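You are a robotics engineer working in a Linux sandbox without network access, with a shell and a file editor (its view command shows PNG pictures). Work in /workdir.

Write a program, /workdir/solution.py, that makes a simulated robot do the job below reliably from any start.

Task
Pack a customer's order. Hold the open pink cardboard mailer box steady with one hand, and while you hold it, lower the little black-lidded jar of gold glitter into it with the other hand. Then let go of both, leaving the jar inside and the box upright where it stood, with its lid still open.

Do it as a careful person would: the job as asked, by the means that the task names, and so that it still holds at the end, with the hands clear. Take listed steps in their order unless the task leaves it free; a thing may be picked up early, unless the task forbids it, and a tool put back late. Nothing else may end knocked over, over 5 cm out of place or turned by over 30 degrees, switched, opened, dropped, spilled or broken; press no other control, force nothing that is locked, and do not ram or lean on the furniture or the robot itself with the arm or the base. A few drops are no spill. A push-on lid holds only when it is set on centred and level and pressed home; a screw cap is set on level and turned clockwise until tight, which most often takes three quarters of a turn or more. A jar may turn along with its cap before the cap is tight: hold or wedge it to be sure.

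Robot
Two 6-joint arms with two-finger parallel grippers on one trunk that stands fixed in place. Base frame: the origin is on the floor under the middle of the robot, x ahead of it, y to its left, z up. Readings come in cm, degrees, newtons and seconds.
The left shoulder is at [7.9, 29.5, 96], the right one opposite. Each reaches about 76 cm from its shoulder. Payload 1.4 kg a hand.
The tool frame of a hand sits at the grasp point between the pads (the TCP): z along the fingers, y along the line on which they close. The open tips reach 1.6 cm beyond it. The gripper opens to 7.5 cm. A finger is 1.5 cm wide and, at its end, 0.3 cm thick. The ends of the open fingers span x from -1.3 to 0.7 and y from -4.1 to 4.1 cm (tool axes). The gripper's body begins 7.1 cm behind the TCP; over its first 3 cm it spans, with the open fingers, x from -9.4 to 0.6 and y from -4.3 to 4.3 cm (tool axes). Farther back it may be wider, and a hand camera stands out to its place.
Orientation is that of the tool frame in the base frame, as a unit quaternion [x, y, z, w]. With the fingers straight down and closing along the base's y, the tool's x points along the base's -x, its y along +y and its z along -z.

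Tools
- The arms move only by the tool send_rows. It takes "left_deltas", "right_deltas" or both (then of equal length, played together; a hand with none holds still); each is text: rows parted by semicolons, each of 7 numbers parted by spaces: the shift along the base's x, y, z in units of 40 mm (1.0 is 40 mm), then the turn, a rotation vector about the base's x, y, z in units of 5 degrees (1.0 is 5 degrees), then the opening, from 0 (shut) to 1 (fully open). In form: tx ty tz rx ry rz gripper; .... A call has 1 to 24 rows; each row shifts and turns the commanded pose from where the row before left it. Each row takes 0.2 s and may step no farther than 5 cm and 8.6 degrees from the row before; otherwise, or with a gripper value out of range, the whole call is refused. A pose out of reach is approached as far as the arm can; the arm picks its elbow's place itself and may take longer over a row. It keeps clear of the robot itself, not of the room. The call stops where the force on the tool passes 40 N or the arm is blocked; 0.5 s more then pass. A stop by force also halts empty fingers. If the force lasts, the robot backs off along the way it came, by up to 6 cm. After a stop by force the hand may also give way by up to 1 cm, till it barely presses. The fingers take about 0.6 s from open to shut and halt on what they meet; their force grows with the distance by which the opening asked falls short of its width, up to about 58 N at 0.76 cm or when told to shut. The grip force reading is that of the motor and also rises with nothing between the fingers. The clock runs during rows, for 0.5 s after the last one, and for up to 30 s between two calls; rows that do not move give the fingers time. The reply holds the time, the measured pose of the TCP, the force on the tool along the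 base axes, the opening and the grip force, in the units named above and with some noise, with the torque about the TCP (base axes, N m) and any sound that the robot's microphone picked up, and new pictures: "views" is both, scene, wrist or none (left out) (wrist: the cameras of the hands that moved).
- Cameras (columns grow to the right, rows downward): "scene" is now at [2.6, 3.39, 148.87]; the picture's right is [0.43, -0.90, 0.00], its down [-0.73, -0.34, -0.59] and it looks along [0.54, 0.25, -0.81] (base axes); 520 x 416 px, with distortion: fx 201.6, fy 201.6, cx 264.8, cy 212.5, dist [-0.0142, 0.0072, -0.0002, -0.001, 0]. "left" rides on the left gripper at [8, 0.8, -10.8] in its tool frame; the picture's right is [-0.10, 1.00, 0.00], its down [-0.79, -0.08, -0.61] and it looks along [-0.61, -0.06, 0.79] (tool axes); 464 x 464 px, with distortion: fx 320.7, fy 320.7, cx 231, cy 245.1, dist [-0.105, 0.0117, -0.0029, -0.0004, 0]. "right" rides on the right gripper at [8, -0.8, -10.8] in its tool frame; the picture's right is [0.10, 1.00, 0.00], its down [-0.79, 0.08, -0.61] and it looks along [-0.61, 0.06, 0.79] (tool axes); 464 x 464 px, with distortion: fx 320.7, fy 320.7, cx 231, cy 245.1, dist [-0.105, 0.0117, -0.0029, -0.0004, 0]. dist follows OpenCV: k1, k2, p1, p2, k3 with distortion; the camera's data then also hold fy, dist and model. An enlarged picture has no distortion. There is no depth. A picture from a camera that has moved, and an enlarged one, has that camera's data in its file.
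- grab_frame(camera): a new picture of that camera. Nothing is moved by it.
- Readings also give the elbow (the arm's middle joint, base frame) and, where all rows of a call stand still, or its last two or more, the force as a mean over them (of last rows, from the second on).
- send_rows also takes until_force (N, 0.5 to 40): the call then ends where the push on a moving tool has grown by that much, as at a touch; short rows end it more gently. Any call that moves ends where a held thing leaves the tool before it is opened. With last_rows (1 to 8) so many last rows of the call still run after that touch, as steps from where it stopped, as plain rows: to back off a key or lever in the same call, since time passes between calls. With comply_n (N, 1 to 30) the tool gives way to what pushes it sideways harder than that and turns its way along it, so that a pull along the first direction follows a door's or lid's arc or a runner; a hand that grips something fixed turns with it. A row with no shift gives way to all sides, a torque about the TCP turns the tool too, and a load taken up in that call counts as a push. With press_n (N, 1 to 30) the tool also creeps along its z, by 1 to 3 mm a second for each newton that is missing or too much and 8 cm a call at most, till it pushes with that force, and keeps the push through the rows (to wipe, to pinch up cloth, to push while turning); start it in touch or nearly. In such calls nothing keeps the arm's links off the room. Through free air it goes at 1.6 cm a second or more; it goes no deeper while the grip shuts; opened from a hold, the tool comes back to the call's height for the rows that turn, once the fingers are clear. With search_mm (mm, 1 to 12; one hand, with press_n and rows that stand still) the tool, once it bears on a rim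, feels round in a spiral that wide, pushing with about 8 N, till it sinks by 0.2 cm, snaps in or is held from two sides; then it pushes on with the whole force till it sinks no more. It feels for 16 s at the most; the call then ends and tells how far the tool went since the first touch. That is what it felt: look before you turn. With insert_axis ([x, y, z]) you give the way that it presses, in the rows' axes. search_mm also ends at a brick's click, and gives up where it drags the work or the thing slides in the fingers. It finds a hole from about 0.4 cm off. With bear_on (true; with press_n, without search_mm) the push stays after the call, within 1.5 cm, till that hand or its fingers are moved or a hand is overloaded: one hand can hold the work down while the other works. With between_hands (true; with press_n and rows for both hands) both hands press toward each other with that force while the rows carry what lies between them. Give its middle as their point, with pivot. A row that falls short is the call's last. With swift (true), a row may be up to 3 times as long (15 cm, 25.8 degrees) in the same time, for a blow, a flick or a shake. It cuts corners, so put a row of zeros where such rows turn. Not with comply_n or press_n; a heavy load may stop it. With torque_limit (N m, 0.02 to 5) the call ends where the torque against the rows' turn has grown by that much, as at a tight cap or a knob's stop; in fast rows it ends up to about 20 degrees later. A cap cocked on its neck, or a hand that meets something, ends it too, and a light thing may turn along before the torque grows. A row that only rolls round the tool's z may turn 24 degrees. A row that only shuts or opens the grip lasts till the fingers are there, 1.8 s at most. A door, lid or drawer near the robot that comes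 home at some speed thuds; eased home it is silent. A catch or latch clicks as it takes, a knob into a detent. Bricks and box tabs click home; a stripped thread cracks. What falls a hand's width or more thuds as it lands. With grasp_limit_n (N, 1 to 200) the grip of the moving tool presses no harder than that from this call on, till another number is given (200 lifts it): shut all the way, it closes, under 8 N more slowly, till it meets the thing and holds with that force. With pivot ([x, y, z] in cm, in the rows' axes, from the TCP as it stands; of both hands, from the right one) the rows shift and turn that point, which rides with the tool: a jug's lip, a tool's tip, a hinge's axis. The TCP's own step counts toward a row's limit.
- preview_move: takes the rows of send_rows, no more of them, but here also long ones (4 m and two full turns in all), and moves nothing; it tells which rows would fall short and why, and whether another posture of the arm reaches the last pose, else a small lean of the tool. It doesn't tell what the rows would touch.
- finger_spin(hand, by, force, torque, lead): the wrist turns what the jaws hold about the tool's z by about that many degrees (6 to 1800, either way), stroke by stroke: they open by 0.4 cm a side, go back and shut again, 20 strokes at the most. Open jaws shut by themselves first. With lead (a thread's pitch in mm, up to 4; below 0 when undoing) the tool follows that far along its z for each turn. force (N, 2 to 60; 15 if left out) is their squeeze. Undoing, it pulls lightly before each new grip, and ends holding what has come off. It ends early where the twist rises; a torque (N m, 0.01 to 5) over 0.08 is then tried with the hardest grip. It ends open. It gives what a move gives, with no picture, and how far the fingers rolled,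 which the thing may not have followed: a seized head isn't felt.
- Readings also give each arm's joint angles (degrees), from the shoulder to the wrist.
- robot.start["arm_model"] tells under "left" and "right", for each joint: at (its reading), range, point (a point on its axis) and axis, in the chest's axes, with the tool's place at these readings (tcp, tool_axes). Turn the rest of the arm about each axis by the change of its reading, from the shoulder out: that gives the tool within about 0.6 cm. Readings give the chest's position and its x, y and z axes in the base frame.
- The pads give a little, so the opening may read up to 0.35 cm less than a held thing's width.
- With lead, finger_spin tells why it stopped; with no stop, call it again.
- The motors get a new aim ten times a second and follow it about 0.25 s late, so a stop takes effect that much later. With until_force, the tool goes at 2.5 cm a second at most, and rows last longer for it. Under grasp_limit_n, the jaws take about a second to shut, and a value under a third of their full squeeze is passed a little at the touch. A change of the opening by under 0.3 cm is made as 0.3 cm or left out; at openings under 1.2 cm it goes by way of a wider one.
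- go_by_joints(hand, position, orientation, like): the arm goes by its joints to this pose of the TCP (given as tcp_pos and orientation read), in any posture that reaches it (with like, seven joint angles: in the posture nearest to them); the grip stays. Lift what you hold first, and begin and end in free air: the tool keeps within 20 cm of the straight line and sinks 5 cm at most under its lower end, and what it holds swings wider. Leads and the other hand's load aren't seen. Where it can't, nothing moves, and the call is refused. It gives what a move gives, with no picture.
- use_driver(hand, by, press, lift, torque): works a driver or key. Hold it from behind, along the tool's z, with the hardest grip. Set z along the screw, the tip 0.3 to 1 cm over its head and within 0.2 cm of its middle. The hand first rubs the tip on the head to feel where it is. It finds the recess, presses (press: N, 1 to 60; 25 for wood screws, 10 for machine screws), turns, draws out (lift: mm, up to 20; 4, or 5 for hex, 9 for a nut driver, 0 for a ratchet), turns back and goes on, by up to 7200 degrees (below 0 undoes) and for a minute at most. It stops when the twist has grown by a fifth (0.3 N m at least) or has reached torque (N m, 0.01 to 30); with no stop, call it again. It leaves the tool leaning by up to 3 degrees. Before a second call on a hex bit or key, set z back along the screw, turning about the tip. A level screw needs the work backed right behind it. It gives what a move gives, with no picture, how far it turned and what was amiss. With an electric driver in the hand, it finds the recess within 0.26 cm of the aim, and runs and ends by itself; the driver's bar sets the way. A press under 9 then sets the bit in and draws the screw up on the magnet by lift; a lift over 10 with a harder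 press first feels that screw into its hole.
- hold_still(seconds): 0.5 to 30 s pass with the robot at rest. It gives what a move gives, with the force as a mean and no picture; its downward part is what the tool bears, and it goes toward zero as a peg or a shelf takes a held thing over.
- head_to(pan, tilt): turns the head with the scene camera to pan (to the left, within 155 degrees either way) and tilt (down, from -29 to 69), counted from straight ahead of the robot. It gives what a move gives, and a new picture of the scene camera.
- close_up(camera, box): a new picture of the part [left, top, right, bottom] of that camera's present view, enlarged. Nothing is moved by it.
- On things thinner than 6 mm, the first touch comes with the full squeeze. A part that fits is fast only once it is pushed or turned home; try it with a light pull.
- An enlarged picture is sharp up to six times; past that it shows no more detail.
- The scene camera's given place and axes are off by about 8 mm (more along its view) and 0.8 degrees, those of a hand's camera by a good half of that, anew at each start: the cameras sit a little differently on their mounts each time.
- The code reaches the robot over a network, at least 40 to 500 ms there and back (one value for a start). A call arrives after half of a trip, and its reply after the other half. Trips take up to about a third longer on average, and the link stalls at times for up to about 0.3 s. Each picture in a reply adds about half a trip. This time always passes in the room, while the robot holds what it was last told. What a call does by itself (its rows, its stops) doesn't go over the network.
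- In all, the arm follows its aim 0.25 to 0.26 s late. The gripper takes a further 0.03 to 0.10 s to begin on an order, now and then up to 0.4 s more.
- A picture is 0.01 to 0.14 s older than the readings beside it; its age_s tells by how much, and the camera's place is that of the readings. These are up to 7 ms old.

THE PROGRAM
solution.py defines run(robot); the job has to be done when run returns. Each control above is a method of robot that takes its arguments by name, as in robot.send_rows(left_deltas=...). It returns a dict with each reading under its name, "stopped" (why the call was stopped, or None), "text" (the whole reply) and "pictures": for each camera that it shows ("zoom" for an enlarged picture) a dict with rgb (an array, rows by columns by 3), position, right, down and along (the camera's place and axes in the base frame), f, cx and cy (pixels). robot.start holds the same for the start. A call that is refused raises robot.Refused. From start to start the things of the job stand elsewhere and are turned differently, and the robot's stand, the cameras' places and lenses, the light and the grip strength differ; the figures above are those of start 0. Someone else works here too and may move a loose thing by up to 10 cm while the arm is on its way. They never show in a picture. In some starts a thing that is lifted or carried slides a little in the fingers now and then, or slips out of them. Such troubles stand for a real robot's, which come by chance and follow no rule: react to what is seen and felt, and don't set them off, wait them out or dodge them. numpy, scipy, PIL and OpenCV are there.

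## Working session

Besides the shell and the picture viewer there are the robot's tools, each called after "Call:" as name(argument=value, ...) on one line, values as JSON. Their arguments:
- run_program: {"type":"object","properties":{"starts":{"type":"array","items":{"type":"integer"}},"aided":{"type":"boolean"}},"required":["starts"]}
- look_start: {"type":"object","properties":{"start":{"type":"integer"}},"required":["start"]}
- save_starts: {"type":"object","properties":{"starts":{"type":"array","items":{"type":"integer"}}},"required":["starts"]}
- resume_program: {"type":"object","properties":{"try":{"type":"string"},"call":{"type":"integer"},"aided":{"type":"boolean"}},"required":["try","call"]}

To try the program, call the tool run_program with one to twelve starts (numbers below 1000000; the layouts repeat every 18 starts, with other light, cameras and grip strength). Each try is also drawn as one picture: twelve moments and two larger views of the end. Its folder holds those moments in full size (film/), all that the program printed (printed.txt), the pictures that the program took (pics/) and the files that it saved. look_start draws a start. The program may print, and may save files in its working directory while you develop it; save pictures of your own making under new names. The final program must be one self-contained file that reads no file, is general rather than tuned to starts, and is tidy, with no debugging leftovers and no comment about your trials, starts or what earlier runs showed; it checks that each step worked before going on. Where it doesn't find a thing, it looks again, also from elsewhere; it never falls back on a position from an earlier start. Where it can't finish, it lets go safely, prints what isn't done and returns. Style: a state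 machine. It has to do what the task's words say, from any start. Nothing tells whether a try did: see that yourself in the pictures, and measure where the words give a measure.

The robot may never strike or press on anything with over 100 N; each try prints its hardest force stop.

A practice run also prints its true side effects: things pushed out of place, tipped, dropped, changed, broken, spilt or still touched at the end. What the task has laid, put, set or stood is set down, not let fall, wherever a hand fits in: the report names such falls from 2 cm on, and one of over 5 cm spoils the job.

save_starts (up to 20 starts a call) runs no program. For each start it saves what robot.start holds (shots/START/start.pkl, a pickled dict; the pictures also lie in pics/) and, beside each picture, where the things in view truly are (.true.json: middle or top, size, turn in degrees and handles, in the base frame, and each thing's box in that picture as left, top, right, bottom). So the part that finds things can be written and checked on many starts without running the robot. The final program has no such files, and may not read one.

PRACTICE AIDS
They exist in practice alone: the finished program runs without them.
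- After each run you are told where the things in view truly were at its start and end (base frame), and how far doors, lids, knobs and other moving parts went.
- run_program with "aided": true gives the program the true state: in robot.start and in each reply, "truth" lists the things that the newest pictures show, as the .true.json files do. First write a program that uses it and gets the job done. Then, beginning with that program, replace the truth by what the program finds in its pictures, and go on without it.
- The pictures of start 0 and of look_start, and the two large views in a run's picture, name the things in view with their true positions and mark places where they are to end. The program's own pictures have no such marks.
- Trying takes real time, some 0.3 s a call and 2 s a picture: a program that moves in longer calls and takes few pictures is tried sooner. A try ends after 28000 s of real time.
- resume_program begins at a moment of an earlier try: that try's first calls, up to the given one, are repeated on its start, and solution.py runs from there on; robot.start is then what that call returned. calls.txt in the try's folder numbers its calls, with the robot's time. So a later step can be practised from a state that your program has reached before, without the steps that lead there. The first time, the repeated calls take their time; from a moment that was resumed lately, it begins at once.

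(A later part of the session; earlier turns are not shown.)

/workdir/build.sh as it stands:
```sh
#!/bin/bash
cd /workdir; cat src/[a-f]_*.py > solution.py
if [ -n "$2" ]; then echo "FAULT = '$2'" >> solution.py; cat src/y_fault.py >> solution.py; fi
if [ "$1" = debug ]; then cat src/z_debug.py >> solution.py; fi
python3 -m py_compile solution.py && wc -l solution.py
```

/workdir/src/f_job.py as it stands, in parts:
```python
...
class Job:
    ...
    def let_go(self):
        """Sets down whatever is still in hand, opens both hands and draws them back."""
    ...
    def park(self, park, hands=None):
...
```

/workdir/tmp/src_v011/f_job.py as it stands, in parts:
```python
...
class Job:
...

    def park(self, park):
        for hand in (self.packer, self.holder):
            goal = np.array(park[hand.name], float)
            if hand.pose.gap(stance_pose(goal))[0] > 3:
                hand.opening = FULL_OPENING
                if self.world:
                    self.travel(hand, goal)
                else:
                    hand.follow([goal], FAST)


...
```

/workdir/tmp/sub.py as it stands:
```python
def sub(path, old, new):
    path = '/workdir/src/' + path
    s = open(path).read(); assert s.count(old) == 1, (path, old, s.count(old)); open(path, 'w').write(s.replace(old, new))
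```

```bash
cd /workdir && cat src/f_job.py
```

```text
# ---------------------------------------------------------------- the job

PARKS = ({"left": (26, 44, 100, 20, 10, 0), "right": (26, -44, 100, -20, 10, 0)},
         {"left": (14, 56, 102, 60, 10, 0), "right": (14, -56, 102, -60, 10, 0)})
HEAD_TURNS = ((0, 55), (-45, 55), (45, 55))
BOX_GRIP_FORCE, JAR_TOUCH_FORCE, JAR_GRIP_FORCE = 10, 7.5, 20
TROUBLES_ALLOWED, NEW_GRIPS_ALLOWED = 4, 3


class State(Enum):
    SURVEY = auto()
    PLAN_ALL = auto()
    HOLD_BOX = auto()
    STRAIGHTEN_BOX = auto()
    SIGHT_BOX = auto()
    PLAN_PACKING = auto()
    PICK_JAR = auto()
    LIFT_JAR = auto()
    PUT_JAR_BACK = auto()
    CARRY_JAR = auto()
    LOWER_JAR = auto()
    RELEASE_JAR = auto()
    RELEASE_BOX = auto()
    CHECK = auto()
    RECOVER = auto()
    GIVE_UP = auto()
    END = auto()


class Job:
    def __init__(self, robot):
        self.rig = Rig(robot)
        self.holder, self.packer = self.rig.left, self.rig.right
        self.world = self.box_stood = self.plan = self.picked_at = self.grip_view = None
        self.box_touched = self.jar_set_down = False
        self.jar_slid, self.troubles, self.new_grips = 0.0, 0, 0

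    def run(self):
        state = State.SURVEY
        while state is not State.END:
            try:
                state = getattr(self, state.name.lower())()
            except (Trouble, self.rig.robot.Refused) as trouble:
                print(f"{state.name}: {trouble}")
                self.troubles += 1
                state = State.RECOVER if self.troubles <= TROUBLES_ALLOWED + 1 else State.GIVE_UP

    # ------------------------------------------------------------ states

    def survey(self):
        self.look_over()
        if not self.box_touched or self.world.box.gap(self.box_stood)[0] > 6.0:
            self.box_stood = self.world.box
        return State.CHECK if self.world.inside_box(self.world.jar) else State.PLAN_ALL

    def plan_all(self):
        self.plan = None
        for holder, packer in ((self.rig.left, self.rig.right), (self.rig.right, self.rig.left)):
            plan = plan_job(self.world, holder, packer, bound=self.plan.cost - 0.2 if self.plan else WORST_COST)
            if plan:
                self.plan, self.holder, self.packer = plan, holder, packer
        if not self.plan:
            raise Trouble("there is no room for both hands at the box")
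        return State.HOLD_BOX

    def hold_box(self):
        """Comes down on the box's wall, guided by the hand's camera, and pinches it."""
        hand, hold = self.holder, self.plan.hold
        hover = withdrawn(hold, HOLD_HOVER)
        with hand.trying(hold):
            self.approach(hand, hold, hold[:3], HOLD_OPENING)
            hand.follow([hover], STEADY)
            self.sight(hand, 0.6)
            hand.settle(hover, height=0.8)
            self.box_touched = True
            hand.follow([hold], SLOW)
            self.sight(hand, 0.3)
            if hand.settle(hold) > 0.8:
                raise Trouble("the fingers did not get down to the box")
            hand.grip(0, grasp_limit_n=BOX_GRIP_FORCE)
            self.check_hold()
        return State.STRAIGHTEN_BOX

    def straighten_box(self):
        """Takes the box back toward where it stood, should a pinch have swivelled it."""
        hand, box = self.holder, self.world.box
        distance, angle = box.gap(self.box_stood)
        if distance > 0.9 or angle > 5.0:
            held = hand.pose.inverse() @ box
            goals = (box.toward(self.box_stood, share) @ held.inverse() for share in (1.0, 0.7, 0.4))
            goal = next((goal for goal in goals if hand.reach(stance_of(goal)[None])[1][0] > 0), hand.pose)
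            hand.follow([np.r_[goal.p[:2], hand.pose.p[2], stance_of(goal)[3:]]], SLOW / 2)
            self.world.box = laid_flat(hand.pose @ held, self.world.table)
            self.check_hold()
        return State.SIGHT_BOX

    def sight_box(self):
        """Lets the packing hand learn from the box where it truly is."""
        with self.packer.trying(self.plan.place):
            self.approach(self.packer, withdrawn(self.plan.place, 2), self.world.box.p + 2 * UP, FULL_OPENING)
        return State.PLAN_PACKING

    def plan_packing(self):
        plan = plan_job(self.world, self.holder, self.packer, self.holder.stance)
        if not plan:
            self.holder.failed.append(self.plan.hold)
            raise Trouble("the jar can't be packed with the box held this way")
        self.plan = plan
        return State.PICK_JAR

    def pick_jar(self):
        """Comes down on the jar, guided by the hand's camera, and grips it."""
        hand, pick = self.packer, self.plan.pick.copy()
        hand.opening = FULL_OPENING
        with hand.trying(pick):
            self.travel(hand, self.viewpoint(hand, pick, pick[:3]))
        for _ in range(2):
            self.spot_jar()
            pick[:3] = self.world.jar - to_jar_foot(pick)
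            if np.linalg.norm(pick - self.plan.pick) > 2.5:
                return State.PLAN_PACKING
            hand.settle(withdrawn(pick, 4), height=0.8)
        with hand.trying(pick):
            hand.follow([pick], SLOW)
            if hand.settle(pick) > 0.8:
                raise Trouble("the fingers did not get down to the jar")
            hand.grip(0, grasp_limit_n=JAR_TOUCH_FORCE)
            hand.grip(0, grasp_limit_n=JAR_GRIP_FORCE)
            self.picked_at, self.grip_view, self.jar_slid = hand.stance, hand.view(), 0.0
            if not self.holds_jar():
                raise Trouble("the jar is not between the fingers")
        return State.LIFT_JAR

    def lift_jar(self):
        self.rise()
        if self.jar_sits_well() or self.new_grips >= NEW_GRIPS_ALLOWED:
            return State.CARRY_JAR
        return State.PUT_JAR_BACK

    def put_jar_back(self):
        """Sets a jar that has slid in the fingers down again, to take a new grip."""
        print("The jar has slid in the fingers and is gripped anew.")
        self.new_grips += 1
        self.set_down(self.picked_at, 0.0)
        self.let_jar_go()
        self.back_off(self.packer)
        return State.PICK_JAR

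    def carry_jar(self):
        with self.packer.trying(self.plan.place):
            self.carry_to(self.plan.place)
        self.jar_sits_well()
        return State.LOWER_JAR

    def lower_jar(self):
        """Lowers the jar to the box's floor, with the box still held."""
        hand, place = self.packer, self.plan.place
        self.check_hold()
        with hand.trying(place):
            self.sight(hand, 0.6)
            hand.settle(withdrawn(place, CARRY_LIFT - BOX_FLOOR + self.jar_slid), height=0.8)
            hand.follow([withdrawn(place, 2.5 + self.jar_slid)], SLOW)
            self.sight(hand, 0.3)
            self.set_down(place, BOX_FLOOR)
        self.jar_set_down = True
        return State.RELEASE_JAR

    def release_jar(self):
        hand = self.packer
        self.world.jar = np.r_[(hand.pose.p + to_jar_foot(hand.stance))[:2], self.world.table + BOX_FLOOR]
        self.let_jar_go()
        self.back_off(hand)
        return State.RELEASE_BOX

    def release_box(self):
        self.holder.grip(HOLD_OPENING)
        self.back_off(self.holder)
        return State.CHECK

    def check(self):
        """Looks at the result with the hands clear."""
        self.look_over()
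        if not self.world.inside_box(self.world.jar):
            self.jar_set_down = False
            raise Trouble("the jar is not in the box")
        distance, angle = self.box_stood.gap(self.world.box)
        if not self.jar_set_down:
            print("Not done as asked: the jar is in the box, but it slipped out of the fingers and was not set down.")
        elif distance > 3.0 or angle > 15.0:
            print(f"Not done: the jar is packed, but the box has moved by {distance:.1f} cm and {angle:.0f} degrees.")
        elif self.world.lid_angle < 95.0:
            print("Not done: the jar is packed, but the lid is no longer wide open.")
        else:
            print("Done: the jar is in the box, which stands open where it stood.")
        return State.END

    def recover(self):
        """Puts the jar back if it is in hand, lets go of the box and begins again."""
        self.rig.rest()
        if self.holds_jar():
            with suppress(Trouble):
                self.rise()
                self.carry_to(self.picked_at)
                self.set_down(self.picked_at, 0.0)
        self.let_go()
        if self.troubles > TROUBLES_ALLOWED:
            return State.GIVE_UP
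        return State.CHECK if self.jar_set_down else State.SURVEY

    def give_up(self):
        with suppress(Trouble, self.rig.robot.Refused):
            self.let_go()
            self.park(PARKS[0])
        print("Not done: the jar was set down in the box, but that could not be checked."
              if self.jar_set_down else "Not done: the jar is not packed.")
        return State.END

    # ------------------------------------------------------------ looking

    def look_over(self):
        """Finds the box and the jar with the head's camera, and failing that the jar with the hands' cameras."""
        box, last_seen = None, [self.world.jar] if self.world and self.world.jar is not None else []
        for park in PARKS:
            self.park(park)
            for pan, tilt in HEAD_TURNS:
                view = self.rig.head_view(pan, tilt)
                if not box and (box := self.box_in_scene(view)):
                    self.take_in(box)
                if box and self.jar_in_scene(view):
                    return
            if box and self.jar_from_above(last_seen):
                return self.park(PARKS[0])
        raise Trouble("the jar is not to be seen" if box else "the box is not to be seen")

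    def take_in(self, box):
        first = self.world is None
        self.world = World(laid_flat(box.pose, box.pose.p[2]), box.lid_angle, None)
        if first:
            for hand in (self.holder, self.packer):
                self.locate(hand, hand.view(self.rig.robot.start["pictures"][hand.name]), 1.5)

    def box_in_scene(self, view):
        for place in pink_places(view, TABLE_Z)[:3]:
            fit = find_box(self.rig.enlarged(view, place, 17), place)
            if fit and fit.good:
                return fit
        return None

    def note_jar(self, fit):
        if fit.good:
            self.world.jar = np.r_[fit.foot[:2], self.world.floor_at(fit.foot)]
        return fit.good

    def jar_in_scene(self, view):
        box = self.world.box
        if self.jar_set_down:
            near = self.rig.enlarged(view, box.p + 2 * UP, 12)
            if any(self.note_jar(JarFit(near, place, 0.1)) for place in cap_places(near, box.p, 8, box.p[2] + BOX_FLOOR)[:3]):
                return True
        return any(self.note_jar(JarFit(self.rig.enlarged(view, place + 2 * UP, 12), place, 0.1))
                   for place in cap_places(view, box.p, 45, box.p[2])[:6])

    def jar_from_above(self, last_seen):
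        """Searches with the hands' cameras: where the jar last was, in the box and beside it."""
        for target in (*last_seen, *(self.world.box.p + [[0, 0, 0], [4, -20, 0], [4, 20, 0]])):
            self.park(PARKS[0])
            hand = min(self.holder, self.packer, key=lambda hand: self.lookout(hand, target)[0])
            with suppress(Trouble):
                self.travel(hand, self.lookout(hand, target)[1])
            view = hand.view()
            if self.locate(hand, view, 1.5):
                view = hand.view()
            if any(self.note_jar(JarFit(view, place, 0.5)) for place in cap_places(view, target, 22, self.world.table)[:5]):
                return True
        return False

    def fit_box(self, hand, view, doubt, swivel=0.0):
        """The box in a hand's view, given by how many cm the hand's place is in doubt, and by how
        many degrees the box may have swivelled."""
        colours = Colours(view)
        other = self.other(hand).present_body()
        colours.disregard(view, other.centres[0], other.radii + 0.7)
        if hand is self.packer and self.holds_jar():
            colours.disregard(view, [view.tool.p - 0.8 * UP], [3.3])
        return BoxFit(view, colours, self.world.box, self.world.lid_angle, view.tool.p,
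                      [doubt] * 3 + [2.7 * doubt] * 2 + [2.7 * doubt + swivel, 0.5])

    def locate(self, hand, view, doubt):
        """Learns where a hand is from its view of the box, if that is seen about where it should be."""
        fit = self.fit_box(hand, view, doubt)
        error = self.world.box @ fit.pose.inverse()
        distance, angle = view.tool.gap(error @ view.tool)
        if not fit.good or distance > 1.0 + 1.5 * doubt or angle > 3.0 + 4.0 * doubt:
            return False
        hand.learn(view, error)
        return True

    def sight(self, hand, doubt):
        if not self.locate(hand, hand.view(), doubt):
            raise Trouble("the box is not where it was")

    def spot_jar(self):
        """Finds the jar anew with the packing hand's camera."""
        view, jar = self.packer.view(), self.world.jar
        for place in [jar, *cap_places(view, jar, 14, jar[2])[:4]]:
            fit = JarFit(view, place, 0.5)
            if self.note_jar(fit):
                self.packer.shift[2] += self.world.jar[2] - fit.foot[2]
                return
        raise Trouble("the jar is not where it was")

    def check_hold(self):
        """Sees that the box's wall is between the holding fingers, and where the box now is."""
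        view = self.holder.view()
        fit = self.fit_box(self.holder, view, 0.6, swivel=5.0)
        x, y, z = np.abs(fit.pose.local(view.tool.p))
        at_wall = abs(min(BOX_DEPTH - x, BOX_WIDTH - y)) < 1.2 and z < BOX_RIM + 0.8
        if not (fit.good and at_wall and 0.1 < self.holder.width < 3.0):
            raise Trouble("the box is not between the fingers")
        self.world.box = laid_flat(fit.pose, self.world.table)

    def holds_jar(self):
        return self.packer.opening == 0 and 3.0 < self.packer.width < 4.8

    def jar_sits_well(self):
        """Notes how far the jar has slid down in the fingers; tells whether they still have it squarely."""
        if not self.holds_jar():
            raise Trouble("the jar has slipped out of the fingers")
        drift = jar_drift(self.grip_view, self.packer.view())
        self.jar_slid = drift[1] if drift else LONGEST_SLIDE / 2
        return drift is not None and drift[0] < 0.7 and self.packer.width > 2 * JAR_RADIUS - 0.25

    # ------------------------------------------------------------ moving

    def other(self, hand):
        return self.packer if hand is self.holder else self.holder

    def travel(self, hand, goal, with_jar=False):
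        """Takes a free way to a stance, and another from wherever the arm could not go on."""
        for _ in range(3):
            route, gap = plan_route(self.world, hand, hand.stance, np.array(goal, float), max(hand.opening, hand.width),
                                    self.other(hand).present_body(), with_jar)
            if gap < -0.3:
                break
            if hand.follow(route, STEADY if with_jar else FAST):
                return
        raise Trouble(f"the {hand.name} hand has no free way")

    def approach(self, hand, stance, target, opening):
        """Nears a stance at the box, and looks at the box from above its lid's height and again from close by."""
        hand.opening = FULL_OPENING
        self.travel(hand, self.lookout(hand, self.world.box.p)[1])
        self.sight(hand, 1.8 + self.troubles)
        hand.opening = opening
        self.travel(hand, self.viewpoint(hand, stance, target))
        self.sight(hand, 1.3)

    def viewpoint(self, hand, stance, target):
        return viewpoint(self.world, hand, stance, target, hand.opening, self.other(hand).present_body())

    def lookout(self, hand, place):
        return lookout(self.world, hand, place + BOX_RIM * UP, self.other(hand).present_body())

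    def at_carrying_height(self, stance):
        """The stance above another at which the jar is just clear of the box's rim."""
        return np.r_[stance[:2], self.picked_at[2] + CARRY_LIFT + self.jar_slid, stance[3:]]

    def rise(self):
        self.packer.follow([self.at_carrying_height(self.packer.stance)], STEADY)

    def carry_to(self, stance):
        self.travel(self.packer, self.at_carrying_height(stance), with_jar=True)

    def set_down(self, stance, floor):
        """Lowers the jar until it stands on a floor that lies so high above the table."""
        hand, height = self.packer, self.picked_at[2] + floor
        hand.follow([np.r_[stance[:2], height + self.jar_slid + 0.6, stance[3:]]], SLOW)
        touched = hand.sink_to_touch(height - 1.5)
        short = hand.pose.p[2] - height - LONGEST_SLIDE / 2
        if not self.holds_jar() or short > self.jar_slid:
            self.jar_sits_well()
        if not touched or short > self.jar_slid:
            raise Trouble("the jar did not come to stand")

    def let_jar_go(self):
        """Opens the fingers round the standing jar, and shuts them above it to feel that it has stayed.
        A jar that has come along is set down again, and the open fingers are stroked down its side."""
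        hand, stance = self.packer, self.packer.stance
        for stroke in (0.0, 2.0, 2.5, 3.0):
            hand.grip(RELEASE_OPENING)
            hand.send(hand.rows_down(stroke) + hand.rows_down(-stroke - CLEAR_LIFT))
            hand.settle(withdrawn(stance, CLEAR_LIFT), across=0.6)
            hand.grip(0)
            if not self.holds_jar():
                hand.opening = RELEASE_OPENING
                return
            print("The jar has clung to a finger and is set down again.")
            hand.follow([withdrawn(stance, 0.6)], SLOW)
            hand.sink_to_touch(stance[2] - 1.5)
        raise Trouble("the jar clings to a finger")

    def back_off(self, hand):
        """Draws a hand straight up from the table, and back to where it has room."""
        stance = hand.stance
        if stance[2] - self.world.table < 10:
            hand.follow([withdrawn(stance, max(self.world.table + 8 - stance[2], 0))], SLOW)
            self.travel(hand, self.viewpoint(hand, stance, stance[:3]))

    def let_go(self):
        """Sets down whatever is still in hand, opens both hands and draws them back."""
        if self.holds_jar():
            self.packer.sink_to_touch(self.world.table)
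            self.let_jar_go()
        for hand in (self.packer, self.holder):
            if hand.opening == 0:
                hand.grip(max(RELEASE_OPENING, hand.width + 1.2))
            if self.world:
                self.back_off(hand)

    def park(self, park, hands=None):
        for hand in hands or (self.packer, self.holder):
            goal = np.array(park[hand.name], float)
            if hand.pose.gap(stance_pose(goal))[0] > 3:
                hand.opening = FULL_OPENING
                if self.world:
                    self.travel(hand, goal)
                else:
                    hand.follow([goal], FAST)


def run(robot):
    Job(robot).run()
```

```bash
cd /workdir && cat tmp/sub.py && cat src/z_debug.py src/y_fault.py && cat tmp/scan.py
```

```text
def sub(path, old, new):
    path = '/workdir/src/' + path
    s = open(path).read(); assert s.count(old) == 1, (path, old, s.count(old)); open(path, 'w').write(s.replace(old, new))


# ---------------------------------------------------------------- practice-only logging
import pickle as _pickle, time as _time
np.set_printoptions(precision=2, suppress=True, linewidth=220)
_D = dict(truth={}, log=[], state="", job=None, lines=[])
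def _say(*a): _D["lines"].append(" ".join(str(x) for x in a))
class _Spy:
    def __init__(s, robot):
        s._r = robot; s.start = robot.start; s.Refused = robot.Refused; s.n = 0; s._take(robot.start)
    def _take(s, r):
        for t in r.get("truth") or []: _D["truth"][t["name"]] = t
    def __getattr__(s, name):
        f = getattr(s._r, name)
        def g(**k):
            r = f(**k); s._take(r); s.n += 1
            if name == "send_rows":
                h = "left" if "left_deltas" in k else "right"; rows = k[h + "_deltas"].split(";")
                tot = np.array([[float(v) for v in x.split()] for x in rows]).sum(0)
                _say("  #%d %.1fs %s n=%d d=%s r=%s %s -> %s w=%.2f g=%.0f F=%s %s" % (s.n, r["clock"], h[0], len(rows), tot[:3] * 4, (tot[3:6] * 5).round(1),
                     {a: b for a, b in k.items() if "deltas" not in a} or "", np.array(r[h + "_tcp_pos"]), r[h + "_grip_width"], r[h + "_grasp_force"], np.array(r[h + "_wrist_force"]).round(0), r["stopped"] or ""))
                for l in r["text"].split("\n"):
                    if "reach" in l or "sound" in l or "short" in l: _say("     !", l)
            for cam, pic in (r.get("pictures") or {}).items():
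                job = _D["job"]
                _D["log"].append(dict(n=s.n, state=_D["state"], cam=cam, pic=pic, truth=dict(_D["truth"]),
                                      r={a: b for a, b in job.rig.reading.items() if a not in ("pictures", "text", "arm_model", "truth")}))
            return r
        return g
def _wrap(cls, name, after):
    f = getattr(cls, name)
    def g(self, *a, **k):
        r = f(self, *a, **k); after(self, r, *a, **k); return r
    setattr(cls, name, g)
def _tb():
    t = _D["truth"].get("mailer box"); j = _D["truth"].get("glitter jar")
    return "truth box %s %s/%s jar %s/%s" % (t and t["centre"], t and t["yaw"], t and t["tilt"], j and j["centre"], j and j["tilt"])
def _view_after(self, v, *a, **k):
    if not a and not k: _D["log"][-1].update(pose=(v.pose.p, v.pose.R), tool=(v.tool.p, v.tool.R), world=_D["job"].world and (_D["job"].world.box.p, _D["job"].world.box.R, _D["job"].world.jar))
_wrap(Hand, "view", _view_after)
def _fit_after(self, fit, hand, view, *a, **k):
    e = self.world.box @ fit.pose.inverse(); T = e @ view.tool
    _say("  fit", hand.name[0], fit.good, "ov %.2f ed %d db %.2f" % (fit.overlap, fit.edges, fit.doubt), "d", T.p - view.tool.p, turn_of(e.R).round(1), "bias", hand.shift, turn_of(hand.twist).round(1), "cam", hand.camera_shift, "%.2f" % hand.camera_contrast, "at", self.world.box.local(T.p))
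    if _D["log"]: _D["log"][-1]["box"] = (fit.pose.p, fit.pose.R, fit.lid_angle)
_wrap(Job, "fit_box", _fit_after)
def _jar_after(self, r, view, guess, *a):
    _say("  jar", self.good, self.foot, "from", np.array(guess), "sh %.2f dk %.2f g %.2f db %.2f" % (self.share, self.darkness, self.gold, self.doubt))
    if _D["log"]: _D["log"][-1].setdefault("jars", []).append((self.foot, self.good))
_wrap(JarFit, "__init__", _jar_after)
_wrap(Job, "box_in_scene", lambda s, f, v: _say("  scene box", f and (f.pose.p, round(f.pose.yaw, 1), round(f.lid_angle, 1), round(f.overlap, 2), f.edges)))
_wrap(Job, 'set_down', lambda s, r, st, fl: _say('  residual %.2f' % (s.packer.pose.p[2] - s.picked_at[2] - fl - s.jar_slid)))
_drift = jar_drift
def jar_drift(*a):
    r = _drift(*a); _say("  drift", r and np.array(r), _tb()); return r
_route = plan_route
def plan_route(*a, **k):
    r = _route(*a, **k); _say("  route gap %.1f to" % r[1], r[0][-1]); return r
def _state(name):
    f = getattr(Job, name)
    def g(self):
        _D["state"] = name; _say(name.upper(), "%.0fs" % self.rig.reading["clock"], _tb())
        try: r = f(self)
        except Trouble as t: _say("  TROUBLE", t); raise
        if name.startswith("plan") and self.plan: _say("  plan %.2f" % self.plan.cost, self.holder.name, "hold", self.world.box.local(self.plan.hold[:3]), self.plan.hold[3:], "pick", self.plan.pick, "place", self.world.box.local(self.plan.place[:3]), self.plan.place[3:])
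        return r
    setattr(Job, name, g)
for _s in State:
    if _s is not State.END: _state(_s.name.lower())
def run(robot):
    job = _D["job"] = Job(_Spy(robot))
    try: job.run()
    finally:
        _say("END %.0fs" % job.rig.reading["clock"], _tb())
        open("trace.txt", "w").write("\n".join(_D["lines"]) + "\n"); _pickle.dump(_D["log"], open("log.pkl", "wb"))


# ---------------------------------------------------------------- practice-only fault injection
_F = dict(done=False)
def _rng(job): return np.random.default_rng(int(abs(np.sum(job.rig.robot.start["pictures"]["scene"]["rgb"][::7, ::7].astype(int)))))
_survey = Job.survey
def _fsurvey(self):
    r = _survey(self)
    if not _F["done"] and FAULT in ("jar", "box"):
        _F["done"] = True; g = _rng(self); W = self.world
        for _ in range(200):
            a = g.uniform(0, 2 * np.pi); d = g.uniform(4, 10) * np.array([np.cos(a), np.sin(a), 0])
            box, jar = (W.box, W.jar + d) if FAULT == "jar" else (Pose(W.box.p + d, turn([0, 0, W.box.yaw + g.uniform(-15, 15)])), W.jar)
            x, y, _z = box.local(jar)
            if (abs(y) > 14 or x > 11.5 or x < -17) and jar[0] < 61 and 34 < box.p[0] < 57: break
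        W.box, W.jar = box, jar; self.box_stood = box; print("FAULT", FAULT, d.round(1))
    return r
Job.survey = _fsurvey
_follow = Hand.follow
def _ffollow(self, stances, pace):
    job = _D["job"]
    if FAULT == "drop" and not _F["done"] and _D["state"] == "carry_jar":
        _F["done"] = True; share = _rng(job).uniform(0.3, 1.0); print("FAULT drop", round(share, 2))
        rows = self.rows_through([stance_pose(s) for s in stances], pace); n = max(int(share * len(rows)), 2)
        self.send(rows[:n - 1] + [rows[n - 1][:6] + [0.68]] + [r[:6] + [0.68] for r in rows[n:n + 1]])
        self.send([self.still()])
        raise Trouble("dropped")
    return _follow(self, stances, pace)
Hand.follow = _ffollow
import sys,glob,re,numpy as np
for pre in sys.argv[1:]:
  for f in sorted(glob.glob(f'runs/{pre}*/trace.txt')):
    L=open(f).read().split('\n'); rows=[]
    for l in L:
        m=re.match(r'([A-Z_]+) (\d+)s truth box (\[.*?\]|None) (\S+)/(\S+) jar (\[.*?\]|None)',l)
        if m: rows.append((m[1],eval(m[3]),m[4],eval(m[6])))
    j=[np.array(r[3]) for r in rows if r[3] and r[0] in('SURVEY','PLAN_ALL','HOLD_BOX','SIGHT_BOX','PLAN_PACKING','PICK_JAR','LIFT_JAR')]
    b=[np.array(r[1]) for r in rows if r[1]]
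    dr=[l.split('truth')[0].replace('drift','').strip() for l in L if l.startswith('  drift')]
    tr=[l.strip() for l in L if 'TROUBLE' in l]
    print(f.split('/')[1], 'jar moved %.1f'%(max(np.linalg.norm(x-j[0]) for x in j) if j else -1), 'box %.1f'%(max(np.linalg.norm(x-b[0]) for x in b) if b else -1), dr, tr)
```

```bash
cd /workdir && cp -r src tmp/src_v035 && python3 - <<'E'
import sys; sys.path.insert(0,'tmp')
from sub import sub
sub('f_job.py','''            except (Trouble, self.rig.robot.Refused) as trouble:
                print(f"{state.name}: {trouble}")''','''            except self.setbacks as trouble:
                print(f"{state.name}: {trouble}")''')
sub('f_job.py','''        self.jar_slid, self.troubles, self.new_grips = 0.0, 0, 0
''','''        self.jar_slid, self.troubles, self.new_grips = 0.0, 0, 0
        # A picture that shows nothing of use can make a fit fail outright.
        self.setbacks = (Trouble, robot.Refused, ArithmeticError, LookupError, ValueError, cv2.error)
''')
sub('f_job.py','''        with suppress(Trouble, self.rig.robot.Refused):
            self.let_go()''','''        with suppress(*self.setbacks):
            self.let_go()''')
sub('f_job.py','''    def park(self, park, hands=None):
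        for hand in hands or (self.packer, self.holder):''','''    def park(self, park):
        for hand in (self.packer, self.holder):''')
E
grep -n "park(" src/f_job.py; ./build.sh debug
```

```text
217:            self.park(PARKS[0])
228:            self.park(park)
236:                return self.park(PARKS[0])
270:            self.park(PARKS[0])
424:    def park(self, park):
1454 solution.py
```

Call:
run_program(starts=[308,317,321,309,316,306,307,310,311,312,313,314])

```text
start 308: the program ran to its end; ended at 411 s after 171 calls; force stops 0; side effects: none; picture: runs/035_start308/film.png
truly, at the start (base frame, cm): mailer box middle [42.2, 13.4, 78.0], turned -113.0 degrees; glitter jar middle [49.0, -8.0, 77.6], turned -90.0 degrees; mailer lid middle [45.3, 20.8, 85.9], turned to 115.0 degrees (shut 0.0, open 115.0); lid middle [49.0, -8.0, 79.1], turned -90.0 degrees; kitchen scale tare button middle [62.4, 10.5, 77.9], slid to -0.0 (shut 0.0, open 0.2)
truly, at the end (base frame, cm): mailer box middle [42.0, 13.3, 78.0], turned -112.0 degrees; glitter jar middle [45.6, 11.9, 78.0], turned -90.0 degrees; mailer lid middle [45.0, 20.8, 85.9], turned to 115.0 degrees (shut 0.0, open 115.0); lid middle [45.6, 11.9, 79.5], turned -90.0 degrees
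truly, parts that move: mailer lid turns from 0 (shut) to 115 (open) degrees: 115 at the start, 114.9 to 115 on the way, 115 at the end; kitchen scale tare button slides from 0 (shut) to 2 (open) mm: -0 at the start, -0 to -0 on the way, -0 at the end; blue pouch zip turns from 0 (shut) to 70 (open) degrees: -0 at the start, -0 to -0 on the way, -0 at the end
LOWER_JAR: the box is not where it was
LOWER_JAR: the box is not where it was
Done: the jar is in the box, which stands open where it stood.

start 317: the program ran to its end; ended at 109 s after 62 calls; force stops 0; side effects: none; picture: runs/035_start317/film.png
truly, at the start (base frame, cm): mailer box middle [48.1, 16.4, 78.0], turned -140.0 degrees; glitter jar middle [54.0, -3.0, 77.6], turned -90.0 degrees; mailer lid middle [54.3, 21.6, 85.9], turned to 115.0 degrees (shut 0.0, open 115.0); lid middle [54.0, -3.0, 79.1], turned -90.0 degrees; kitchen scale tare button middle [67.4, 15.5, 77.9], slid to -0.0 (shut 0.0, open 0.2)
truly, at the end (base frame, cm): mailer box middle [48.0, 16.2, 78.0], turned -141.0 degrees; glitter jar middle [50.8, 14.8, 78.0], turned -91.0 degrees; mailer lid middle [54.3, 21.2, 85.9], turned to 114.7 degrees (shut 0.0, open 115.0); lid middle [50.8, 14.8, 79.5], turned -91.0 degrees
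truly, parts that move: mailer lid turns from 0 (shut) to 115 (open) degrees: 115 at the start, 114.6 to 115 on the way, 114.7 at the end; kitchen scale tare button slides from 0 (shut) to 2 (open) mm: -0 at the start, -0 to -0 on the way, -0 at the end; blue pouch zip turns from 0 (shut) to 70 (open) degrees: -0 at the start, -0 to -0 on the way, -0 at the end
Done: the jar is in the box, which stands open where it stood.

start 321: the program ran to its end; ended at 110 s after 57 calls; force stops 0; side effects: none; picture: runs/035_start321/film.png
truly, at the start (base frame, cm): mailer box middle [47.5, 8.5, 78.0], turned -100.0 degrees; glitter jar middle [49.0, -8.0, 77.6], turned -90.0 degrees; mailer lid middle [48.9, 16.5, 85.9], turned to 115.0 degrees (shut 0.0, open 115.0); lid middle [49.0, -8.0, 79.1], turned -90.0 degrees; kitchen scale tare button middle [62.4, 10.5, 77.9], slid to -0.0 (shut 0.0, open 0.2)
truly, at the end (base frame, cm): mailer box middle [47.5, 8.5, 78.0], turned -99.0 degrees; glitter jar middle [50.8, 9.8, 78.0], turned -90.0 degrees; mailer lid middle [48.8, 16.5, 85.9], turned to 115.0 degrees (shut 0.0, open 115.0)
truly, parts that move: mailer lid turns from 0 (shut) to 115 (open) degrees: 115 at the start, 115 to 115 on the way, 115 at the end; kitchen scale tare button slides from 0 (shut) to 2 (open) mm: -0 at the start, -0 to -0 on the way, -0 at the end; blue pouch zip turns from 0 (shut) to 70 (open) degrees: -0 at the start, -0 to -0 on the way, -0 at the end
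Done: the jar is in the box, which stands open where it stood.

start 309: the program ran to its end; ended at 110 s after 58 calls; force stops 0; side effects: none; picture: runs/035_start309/film.png
truly, at the start (base frame, cm): mailer box middle [50.6, 14.1, 78.0], turned -56.0 degrees; glitter jar middle [59.0, -13.0, 77.6], turned -90.0 degrees; mailer lid middle [46.0, 20.8, 85.9], turned to 115.0 degrees (shut 0.0, open 115.0); lid middle [59.0, -13.0, 79.1], turned -90.0 degrees
truly, at the end (base frame, cm): mailer box middle [50.6, 14.4, 78.0], turned -57.0 degrees; glitter jar middle [47.5, 13.0, 78.0], turned -93.0 degrees; mailer lid middle [46.2, 21.1, 85.9], turned to 114.6 degrees (shut 0.0, open 115.0); lid middle [47.5, 13.0, 79.5], turned -93.0 degrees
truly, parts that move: mailer lid turns from 0 (shut) to 115 (open) degrees: 115 at the start, 114.6 to 115 on the way, 114.6 at the end; kitchen scale tare button slides from 0 (shut) to 2 (open) mm: -0 at the start, -0 to -0 on the way, -0 at the end; blue pouch zip turns from 0 (shut) to 70 (open) degrees: -0 at the start, -0 to -0 on the way, -0 at the end
Done: the jar is in the box, which stands open where it stood.

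start 316: the program ran to its end; ended at 111 s after 57 calls; force stops 0; side effects: none; picture: runs/035_start316/film.png
truly, at the start (base frame, cm): mailer box middle [46.4, 9.8, 78.0], turned -68.0 degrees; glitter jar middle [54.0, -8.0, 77.6], turned -90.0 degrees; mailer lid middle [43.4, 17.3, 85.9], turned to 115.0 degrees (shut 0.0, open 115.0); lid middle [54.0, -8.0, 79.1], turned -90.0 degrees; kitchen scale tare button middle [67.4, 10.5, 77.9], slid to -0.0 (shut 0.0, open 0.2)
truly, at the end (base frame, cm): mailer box middle [46.6, 10.0, 78.0], turned -69.0 degrees; glitter jar middle [43.6, 9.3, 78.0], turned -91.0 degrees; mailer lid middle [43.7, 17.5, 85.9], turned to 114.5 degrees (shut 0.0, open 115.0); lid middle [43.6, 9.3, 79.5], turned -91.0 degrees
truly, parts that move: mailer lid turns from 0 (shut) to 115 (open) degrees: 115 at the start, 114.5 to 115 on the way, 114.5 at the end; kitchen scale tare button slides from 0 (shut) to 2 (open) mm: -0 at the start, -0 to -0 on the way, -0 at the end; blue pouch zip turns from 0 (shut) to 70 (open) degrees: -0 at the start, -0 to -0 on the way, -0 at the end
Done: the jar is in the box, which stands open where it stood.

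start 306: the program ran to its end; ended at 108 s after 57 calls; force stops 0; side effects: none; picture: runs/035_start306/film.png
truly, at the start (base frame, cm): mailer box middle [38.0, 14.9, 78.0], turned -172.0 degrees; glitter jar middle [49.0, -8.0, 77.6], turned -90.0 degrees; mailer lid middle [46.0, 16.0, 85.9], turned to 115.0 degrees (shut 0.0, open 115.0); lid middle [49.0, -8.0, 79.1], turned -90.0 degrees
truly, at the end (base frame, cm): mailer box middle [38.0, 14.9, 78.0], turned -172.0 degrees; glitter jar middle [38.8, 11.9, 78.0], turned -89.0 degrees; mailer lid middle [46.0, 16.0, 85.9], turned to 115.0 degrees (shut 0.0, open 115.0); lid middle [38.8, 11.9, 79.5], turned -89.0 degrees
truly, parts that move: mailer lid turns from 0 (shut) to 115 (open) degrees: 115 at the start, 115 to 115 on the way, 115 at the end; kitchen scale tare button slides from 0 (shut) to 2 (open) mm: -0 at the start, -0 to -0 on the way, -0 at the end; blue pouch zip turns from 0 (shut) to 70 (open) degrees: -0 at the start, -0 to -0 on the way, -0 at the end
Done: the jar is in the box, which stands open where it stood.

start 307: the program ran to its end; ended at 111 s after 59 calls; force stops 0; side effects: none; picture: runs/035_start307/film.png
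truly, at the start (base frame, cm): mailer box middle [45.9, 10.2, 78.0], turned 145.0 degrees; glitter jar middle [54.0, -8.0, 77.6], turned -90.0 degrees; mailer lid middle [52.5, 5.6, 85.9], turned to 115.0 degrees (shut 0.0, open 115.0); lid middle [54.0, -8.0, 79.1], turned -90.0 degrees
truly, at the end (base frame, cm): mailer box middle [45.9, 10.1, 78.0], turned 145.0 degrees; glitter jar middle [43.8, 7.5, 78.0], turned -131.0 degrees
truly, parts that move: mailer lid turns from 0 (shut) to 115 (open) degrees: 115 at the start, 115 to 115 on the way, 115 at the end; kitchen scale tare button slides from 0 (shut) to 2 (open) mm: -0 at the start, -0 to -0 on the way, -0 at the end; blue pouch zip turns from 0 (shut) to 70 (open) degrees: -0 at the start, -0 to -0 on the way, -0 at the end
Done: the jar is in the box, which stands open where it stood.

start 310: the program ran to its end; ended at 100 s after 57 calls; force stops 0; side effects: none; picture: runs/035_start310/film.png
truly, at the start (base frame, cm): mailer box middle [44.6, 13.9, 78.0], turned 21.0 degrees; glitter jar middle [54.0, -8.0, 77.6], turned -90.0 degrees; mailer lid middle [37.0, 11.0, 85.9], turned to 115.0 degrees (shut 0.0, open 115.0); lid middle [54.0, -8.0, 79.1], turned -90.0 degrees; kitchen scale tare button middle [67.4, 10.5, 77.9], slid to -0.0 (shut 0.0, open 0.2)
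truly, at the end (base frame, cm): mailer box middle [44.6, 14.0, 78.0], turned 21.0 degrees; glitter jar middle [45.6, 10.9, 78.0], turned -69.0 degrees; mailer lid middle [37.1, 11.1, 85.9], turned to 115.0 degrees (shut 0.0, open 115.0); lid middle [45.6, 10.9, 79.5], turned -69.0 degrees
truly, parts that move: mailer lid turns from 0 (shut) to 115 (open) degrees: 115 at the start, 115 to 115 on the way, 115 at the end; kitchen scale tare button slides from 0 (shut) to 2 (open) mm: -0 at the start, -0 to -0 on the way, -0 at the end; blue pouch zip turns from 0 (shut) to 70 (open) degrees: -0 at the start, -0 to -0 on the way, -0 at the end
Done: the jar is in the box, which stands open where it stood.

start 311: the program ran to its end; ended at 112 s after 58 calls; force stops 0; side effects: none; picture: runs/035_start311/film.png
truly, at the start (base frame, cm): mailer box middle [43.2, 10.8, 78.0], turned 171.0 degrees; glitter jar middle [54.0, -3.0, 77.6], turned -90.0 degrees; mailer lid middle [51.2, 9.6, 85.9], turned to 115.0 degrees (shut 0.0, open 115.0); lid middle [54.0, -3.0, 79.1], turned -90.0 degrees; kitchen scale tare button middle [67.4, 15.5, 77.9], slid to -0.0 (shut 0.0, open 0.2)
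truly, at the end (base frame, cm): mailer box middle [43.2, 10.7, 78.0], turned 171.0 degrees; glitter jar middle [42.6, 7.7, 78.0], turned -100.0 degrees; lid middle [42.6, 7.7, 79.5], turned -100.0 degrees; mailer lid middle [51.2, 9.4, 85.9], turned to 115.0 degrees (shut 0.0, open 115.0)
truly, parts that move: mailer lid turns from 0 (shut) to 115 (open) degrees: 115 at the start, 115 to 115 on the way, 115 at the end; kitchen scale tare button slides from 0 (shut) to 2 (open) mm: -0 at the start, -0 to -0 on the way, -0 at the end; blue pouch zip turns from 0 (shut) to 70 (open) degrees: -0 at the start, -0 to -0 on the way, -0 at the end
Done: the jar is in the box, which stands open where it stood.

start 312: the program ran to its end; ended at 102 s after 57 calls; force stops 0; side effects: none; picture: runs/035_start312/film.png
truly, at the start (base frame, cm): mailer box middle [53.5, 20.2, 78.0], turned 156.0 degrees; glitter jar middle [54.0, -8.0, 77.6], turned -90.0 degrees; mailer lid middle [60.9, 16.9, 85.9], turned to 115.0 degrees (shut 0.0, open 115.0); lid middle [54.0, -8.0, 79.1], turned -90.0 degrees; kitchen scale tare button middle [67.4, 10.5, 77.9], slid to -0.0 (shut 0.0, open 0.2)
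truly, at the end (base frame, cm): mailer box middle [53.5, 20.0, 78.0], turned 156.0 degrees; glitter jar middle [52.1, 17.0, 78.0], turned -94.0 degrees; lid middle [52.1, 17.0, 79.5], turned -94.0 degrees
truly, parts that move: mailer lid turns from 0 (shut) to 115 (open) degrees: 115 at the start, 115 to 115 on the way, 115 at the end; kitchen scale tare button slides from 0 (shut) to 2 (open) mm: -0 at the start, -0 to -0 on the way, -0 at the end; blue pouch zip turns from 0 (shut) to 70 (open) degrees: -0 at the start, -0 to -0 on the way, -0 at the end
Done: the jar is in the box, which stands open where it stood.

start 313: the program ran to its end; ended at 121 s after 67 calls; force stops 0; side effects: none; picture: runs/035_start313/film.png
truly, at the start (base frame, cm): mailer box middle [56.5, 11.5, 78.0], turned -10.0 degrees; glitter jar middle [59.0, -8.0, 77.6], turned -90.0 degrees; mailer lid middle [48.5, 12.9, 85.9], turned to 115.0 degrees (shut 0.0, open 115.0); lid middle [59.0, -8.0, 79.1], turned -90.0 degrees
truly, at the end (base frame, cm): mailer box middle [56.4, 11.5, 78.0], turned -11.0 degrees; glitter jar middle [55.8, 8.5, 78.0], turned -90.0 degrees; mailer lid middle [48.6, 13.0, 85.9], turned to 113.9 degrees (shut 0.0, open 115.0)
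truly, parts that move: mailer lid turns from 0 (shut) to 115 (open) degrees: 115 at the start, 113.9 to 115 on the way, 113.9 at the end; kitchen scale tare button slides from 0 (shut) to 2 (open) mm: -0 at the start, -0 to -0 on the way, -0 at the end; blue pouch zip turns from 0 (shut) to 70 (open) degrees: -0 at the start, -0 to -0 on the way, -0 at the end
Done: the jar is in the box, which stands open where it stood.

start 314: the program ran to its end; ended at 100 s after 57 calls; force stops 0; side effects: none; picture: runs/035_start314/film.png
truly, at the start (base frame, cm): mailer box middle [46.1, 9.7, 78.0], turned 26.0 degrees; glitter jar middle [54.0, -8.0, 77.6], turned -90.0 degrees; mailer lid middle [38.8, 6.2, 85.9], turned to 115.0 degrees (shut 0.0, open 115.0); lid middle [54.0, -8.0, 79.1], turned -90.0 degrees; kitchen scale tare button middle [67.4, 10.5, 77.9], slid to -0.0 (shut 0.0, open 0.2)
truly, at the end (base frame, cm): mailer box middle [46.0, 9.6, 78.0], turned 26.0 degrees; glitter jar middle [47.2, 6.6, 78.0], turned -71.0 degrees; mailer lid middle [38.7, 6.1, 85.9], turned to 115.0 degrees (shut 0.0, open 115.0)
truly, parts that move: mailer lid turns from 0 (shut) to 115 (open) degrees: 115 at the start, 115 to 115 on the way, 115 at the end; kitchen scale tare button slides from 0 (shut) to 2 (open) mm: -0 at the start, -0 to -0 on the way, -0 at the end; blue pouch zip turns from 0 (shut) to 70 (open) degrees: -0 at the start, -0 to -0 on the way, -0 at the end
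Done: the jar is in the box, which stands open where it stood.
```

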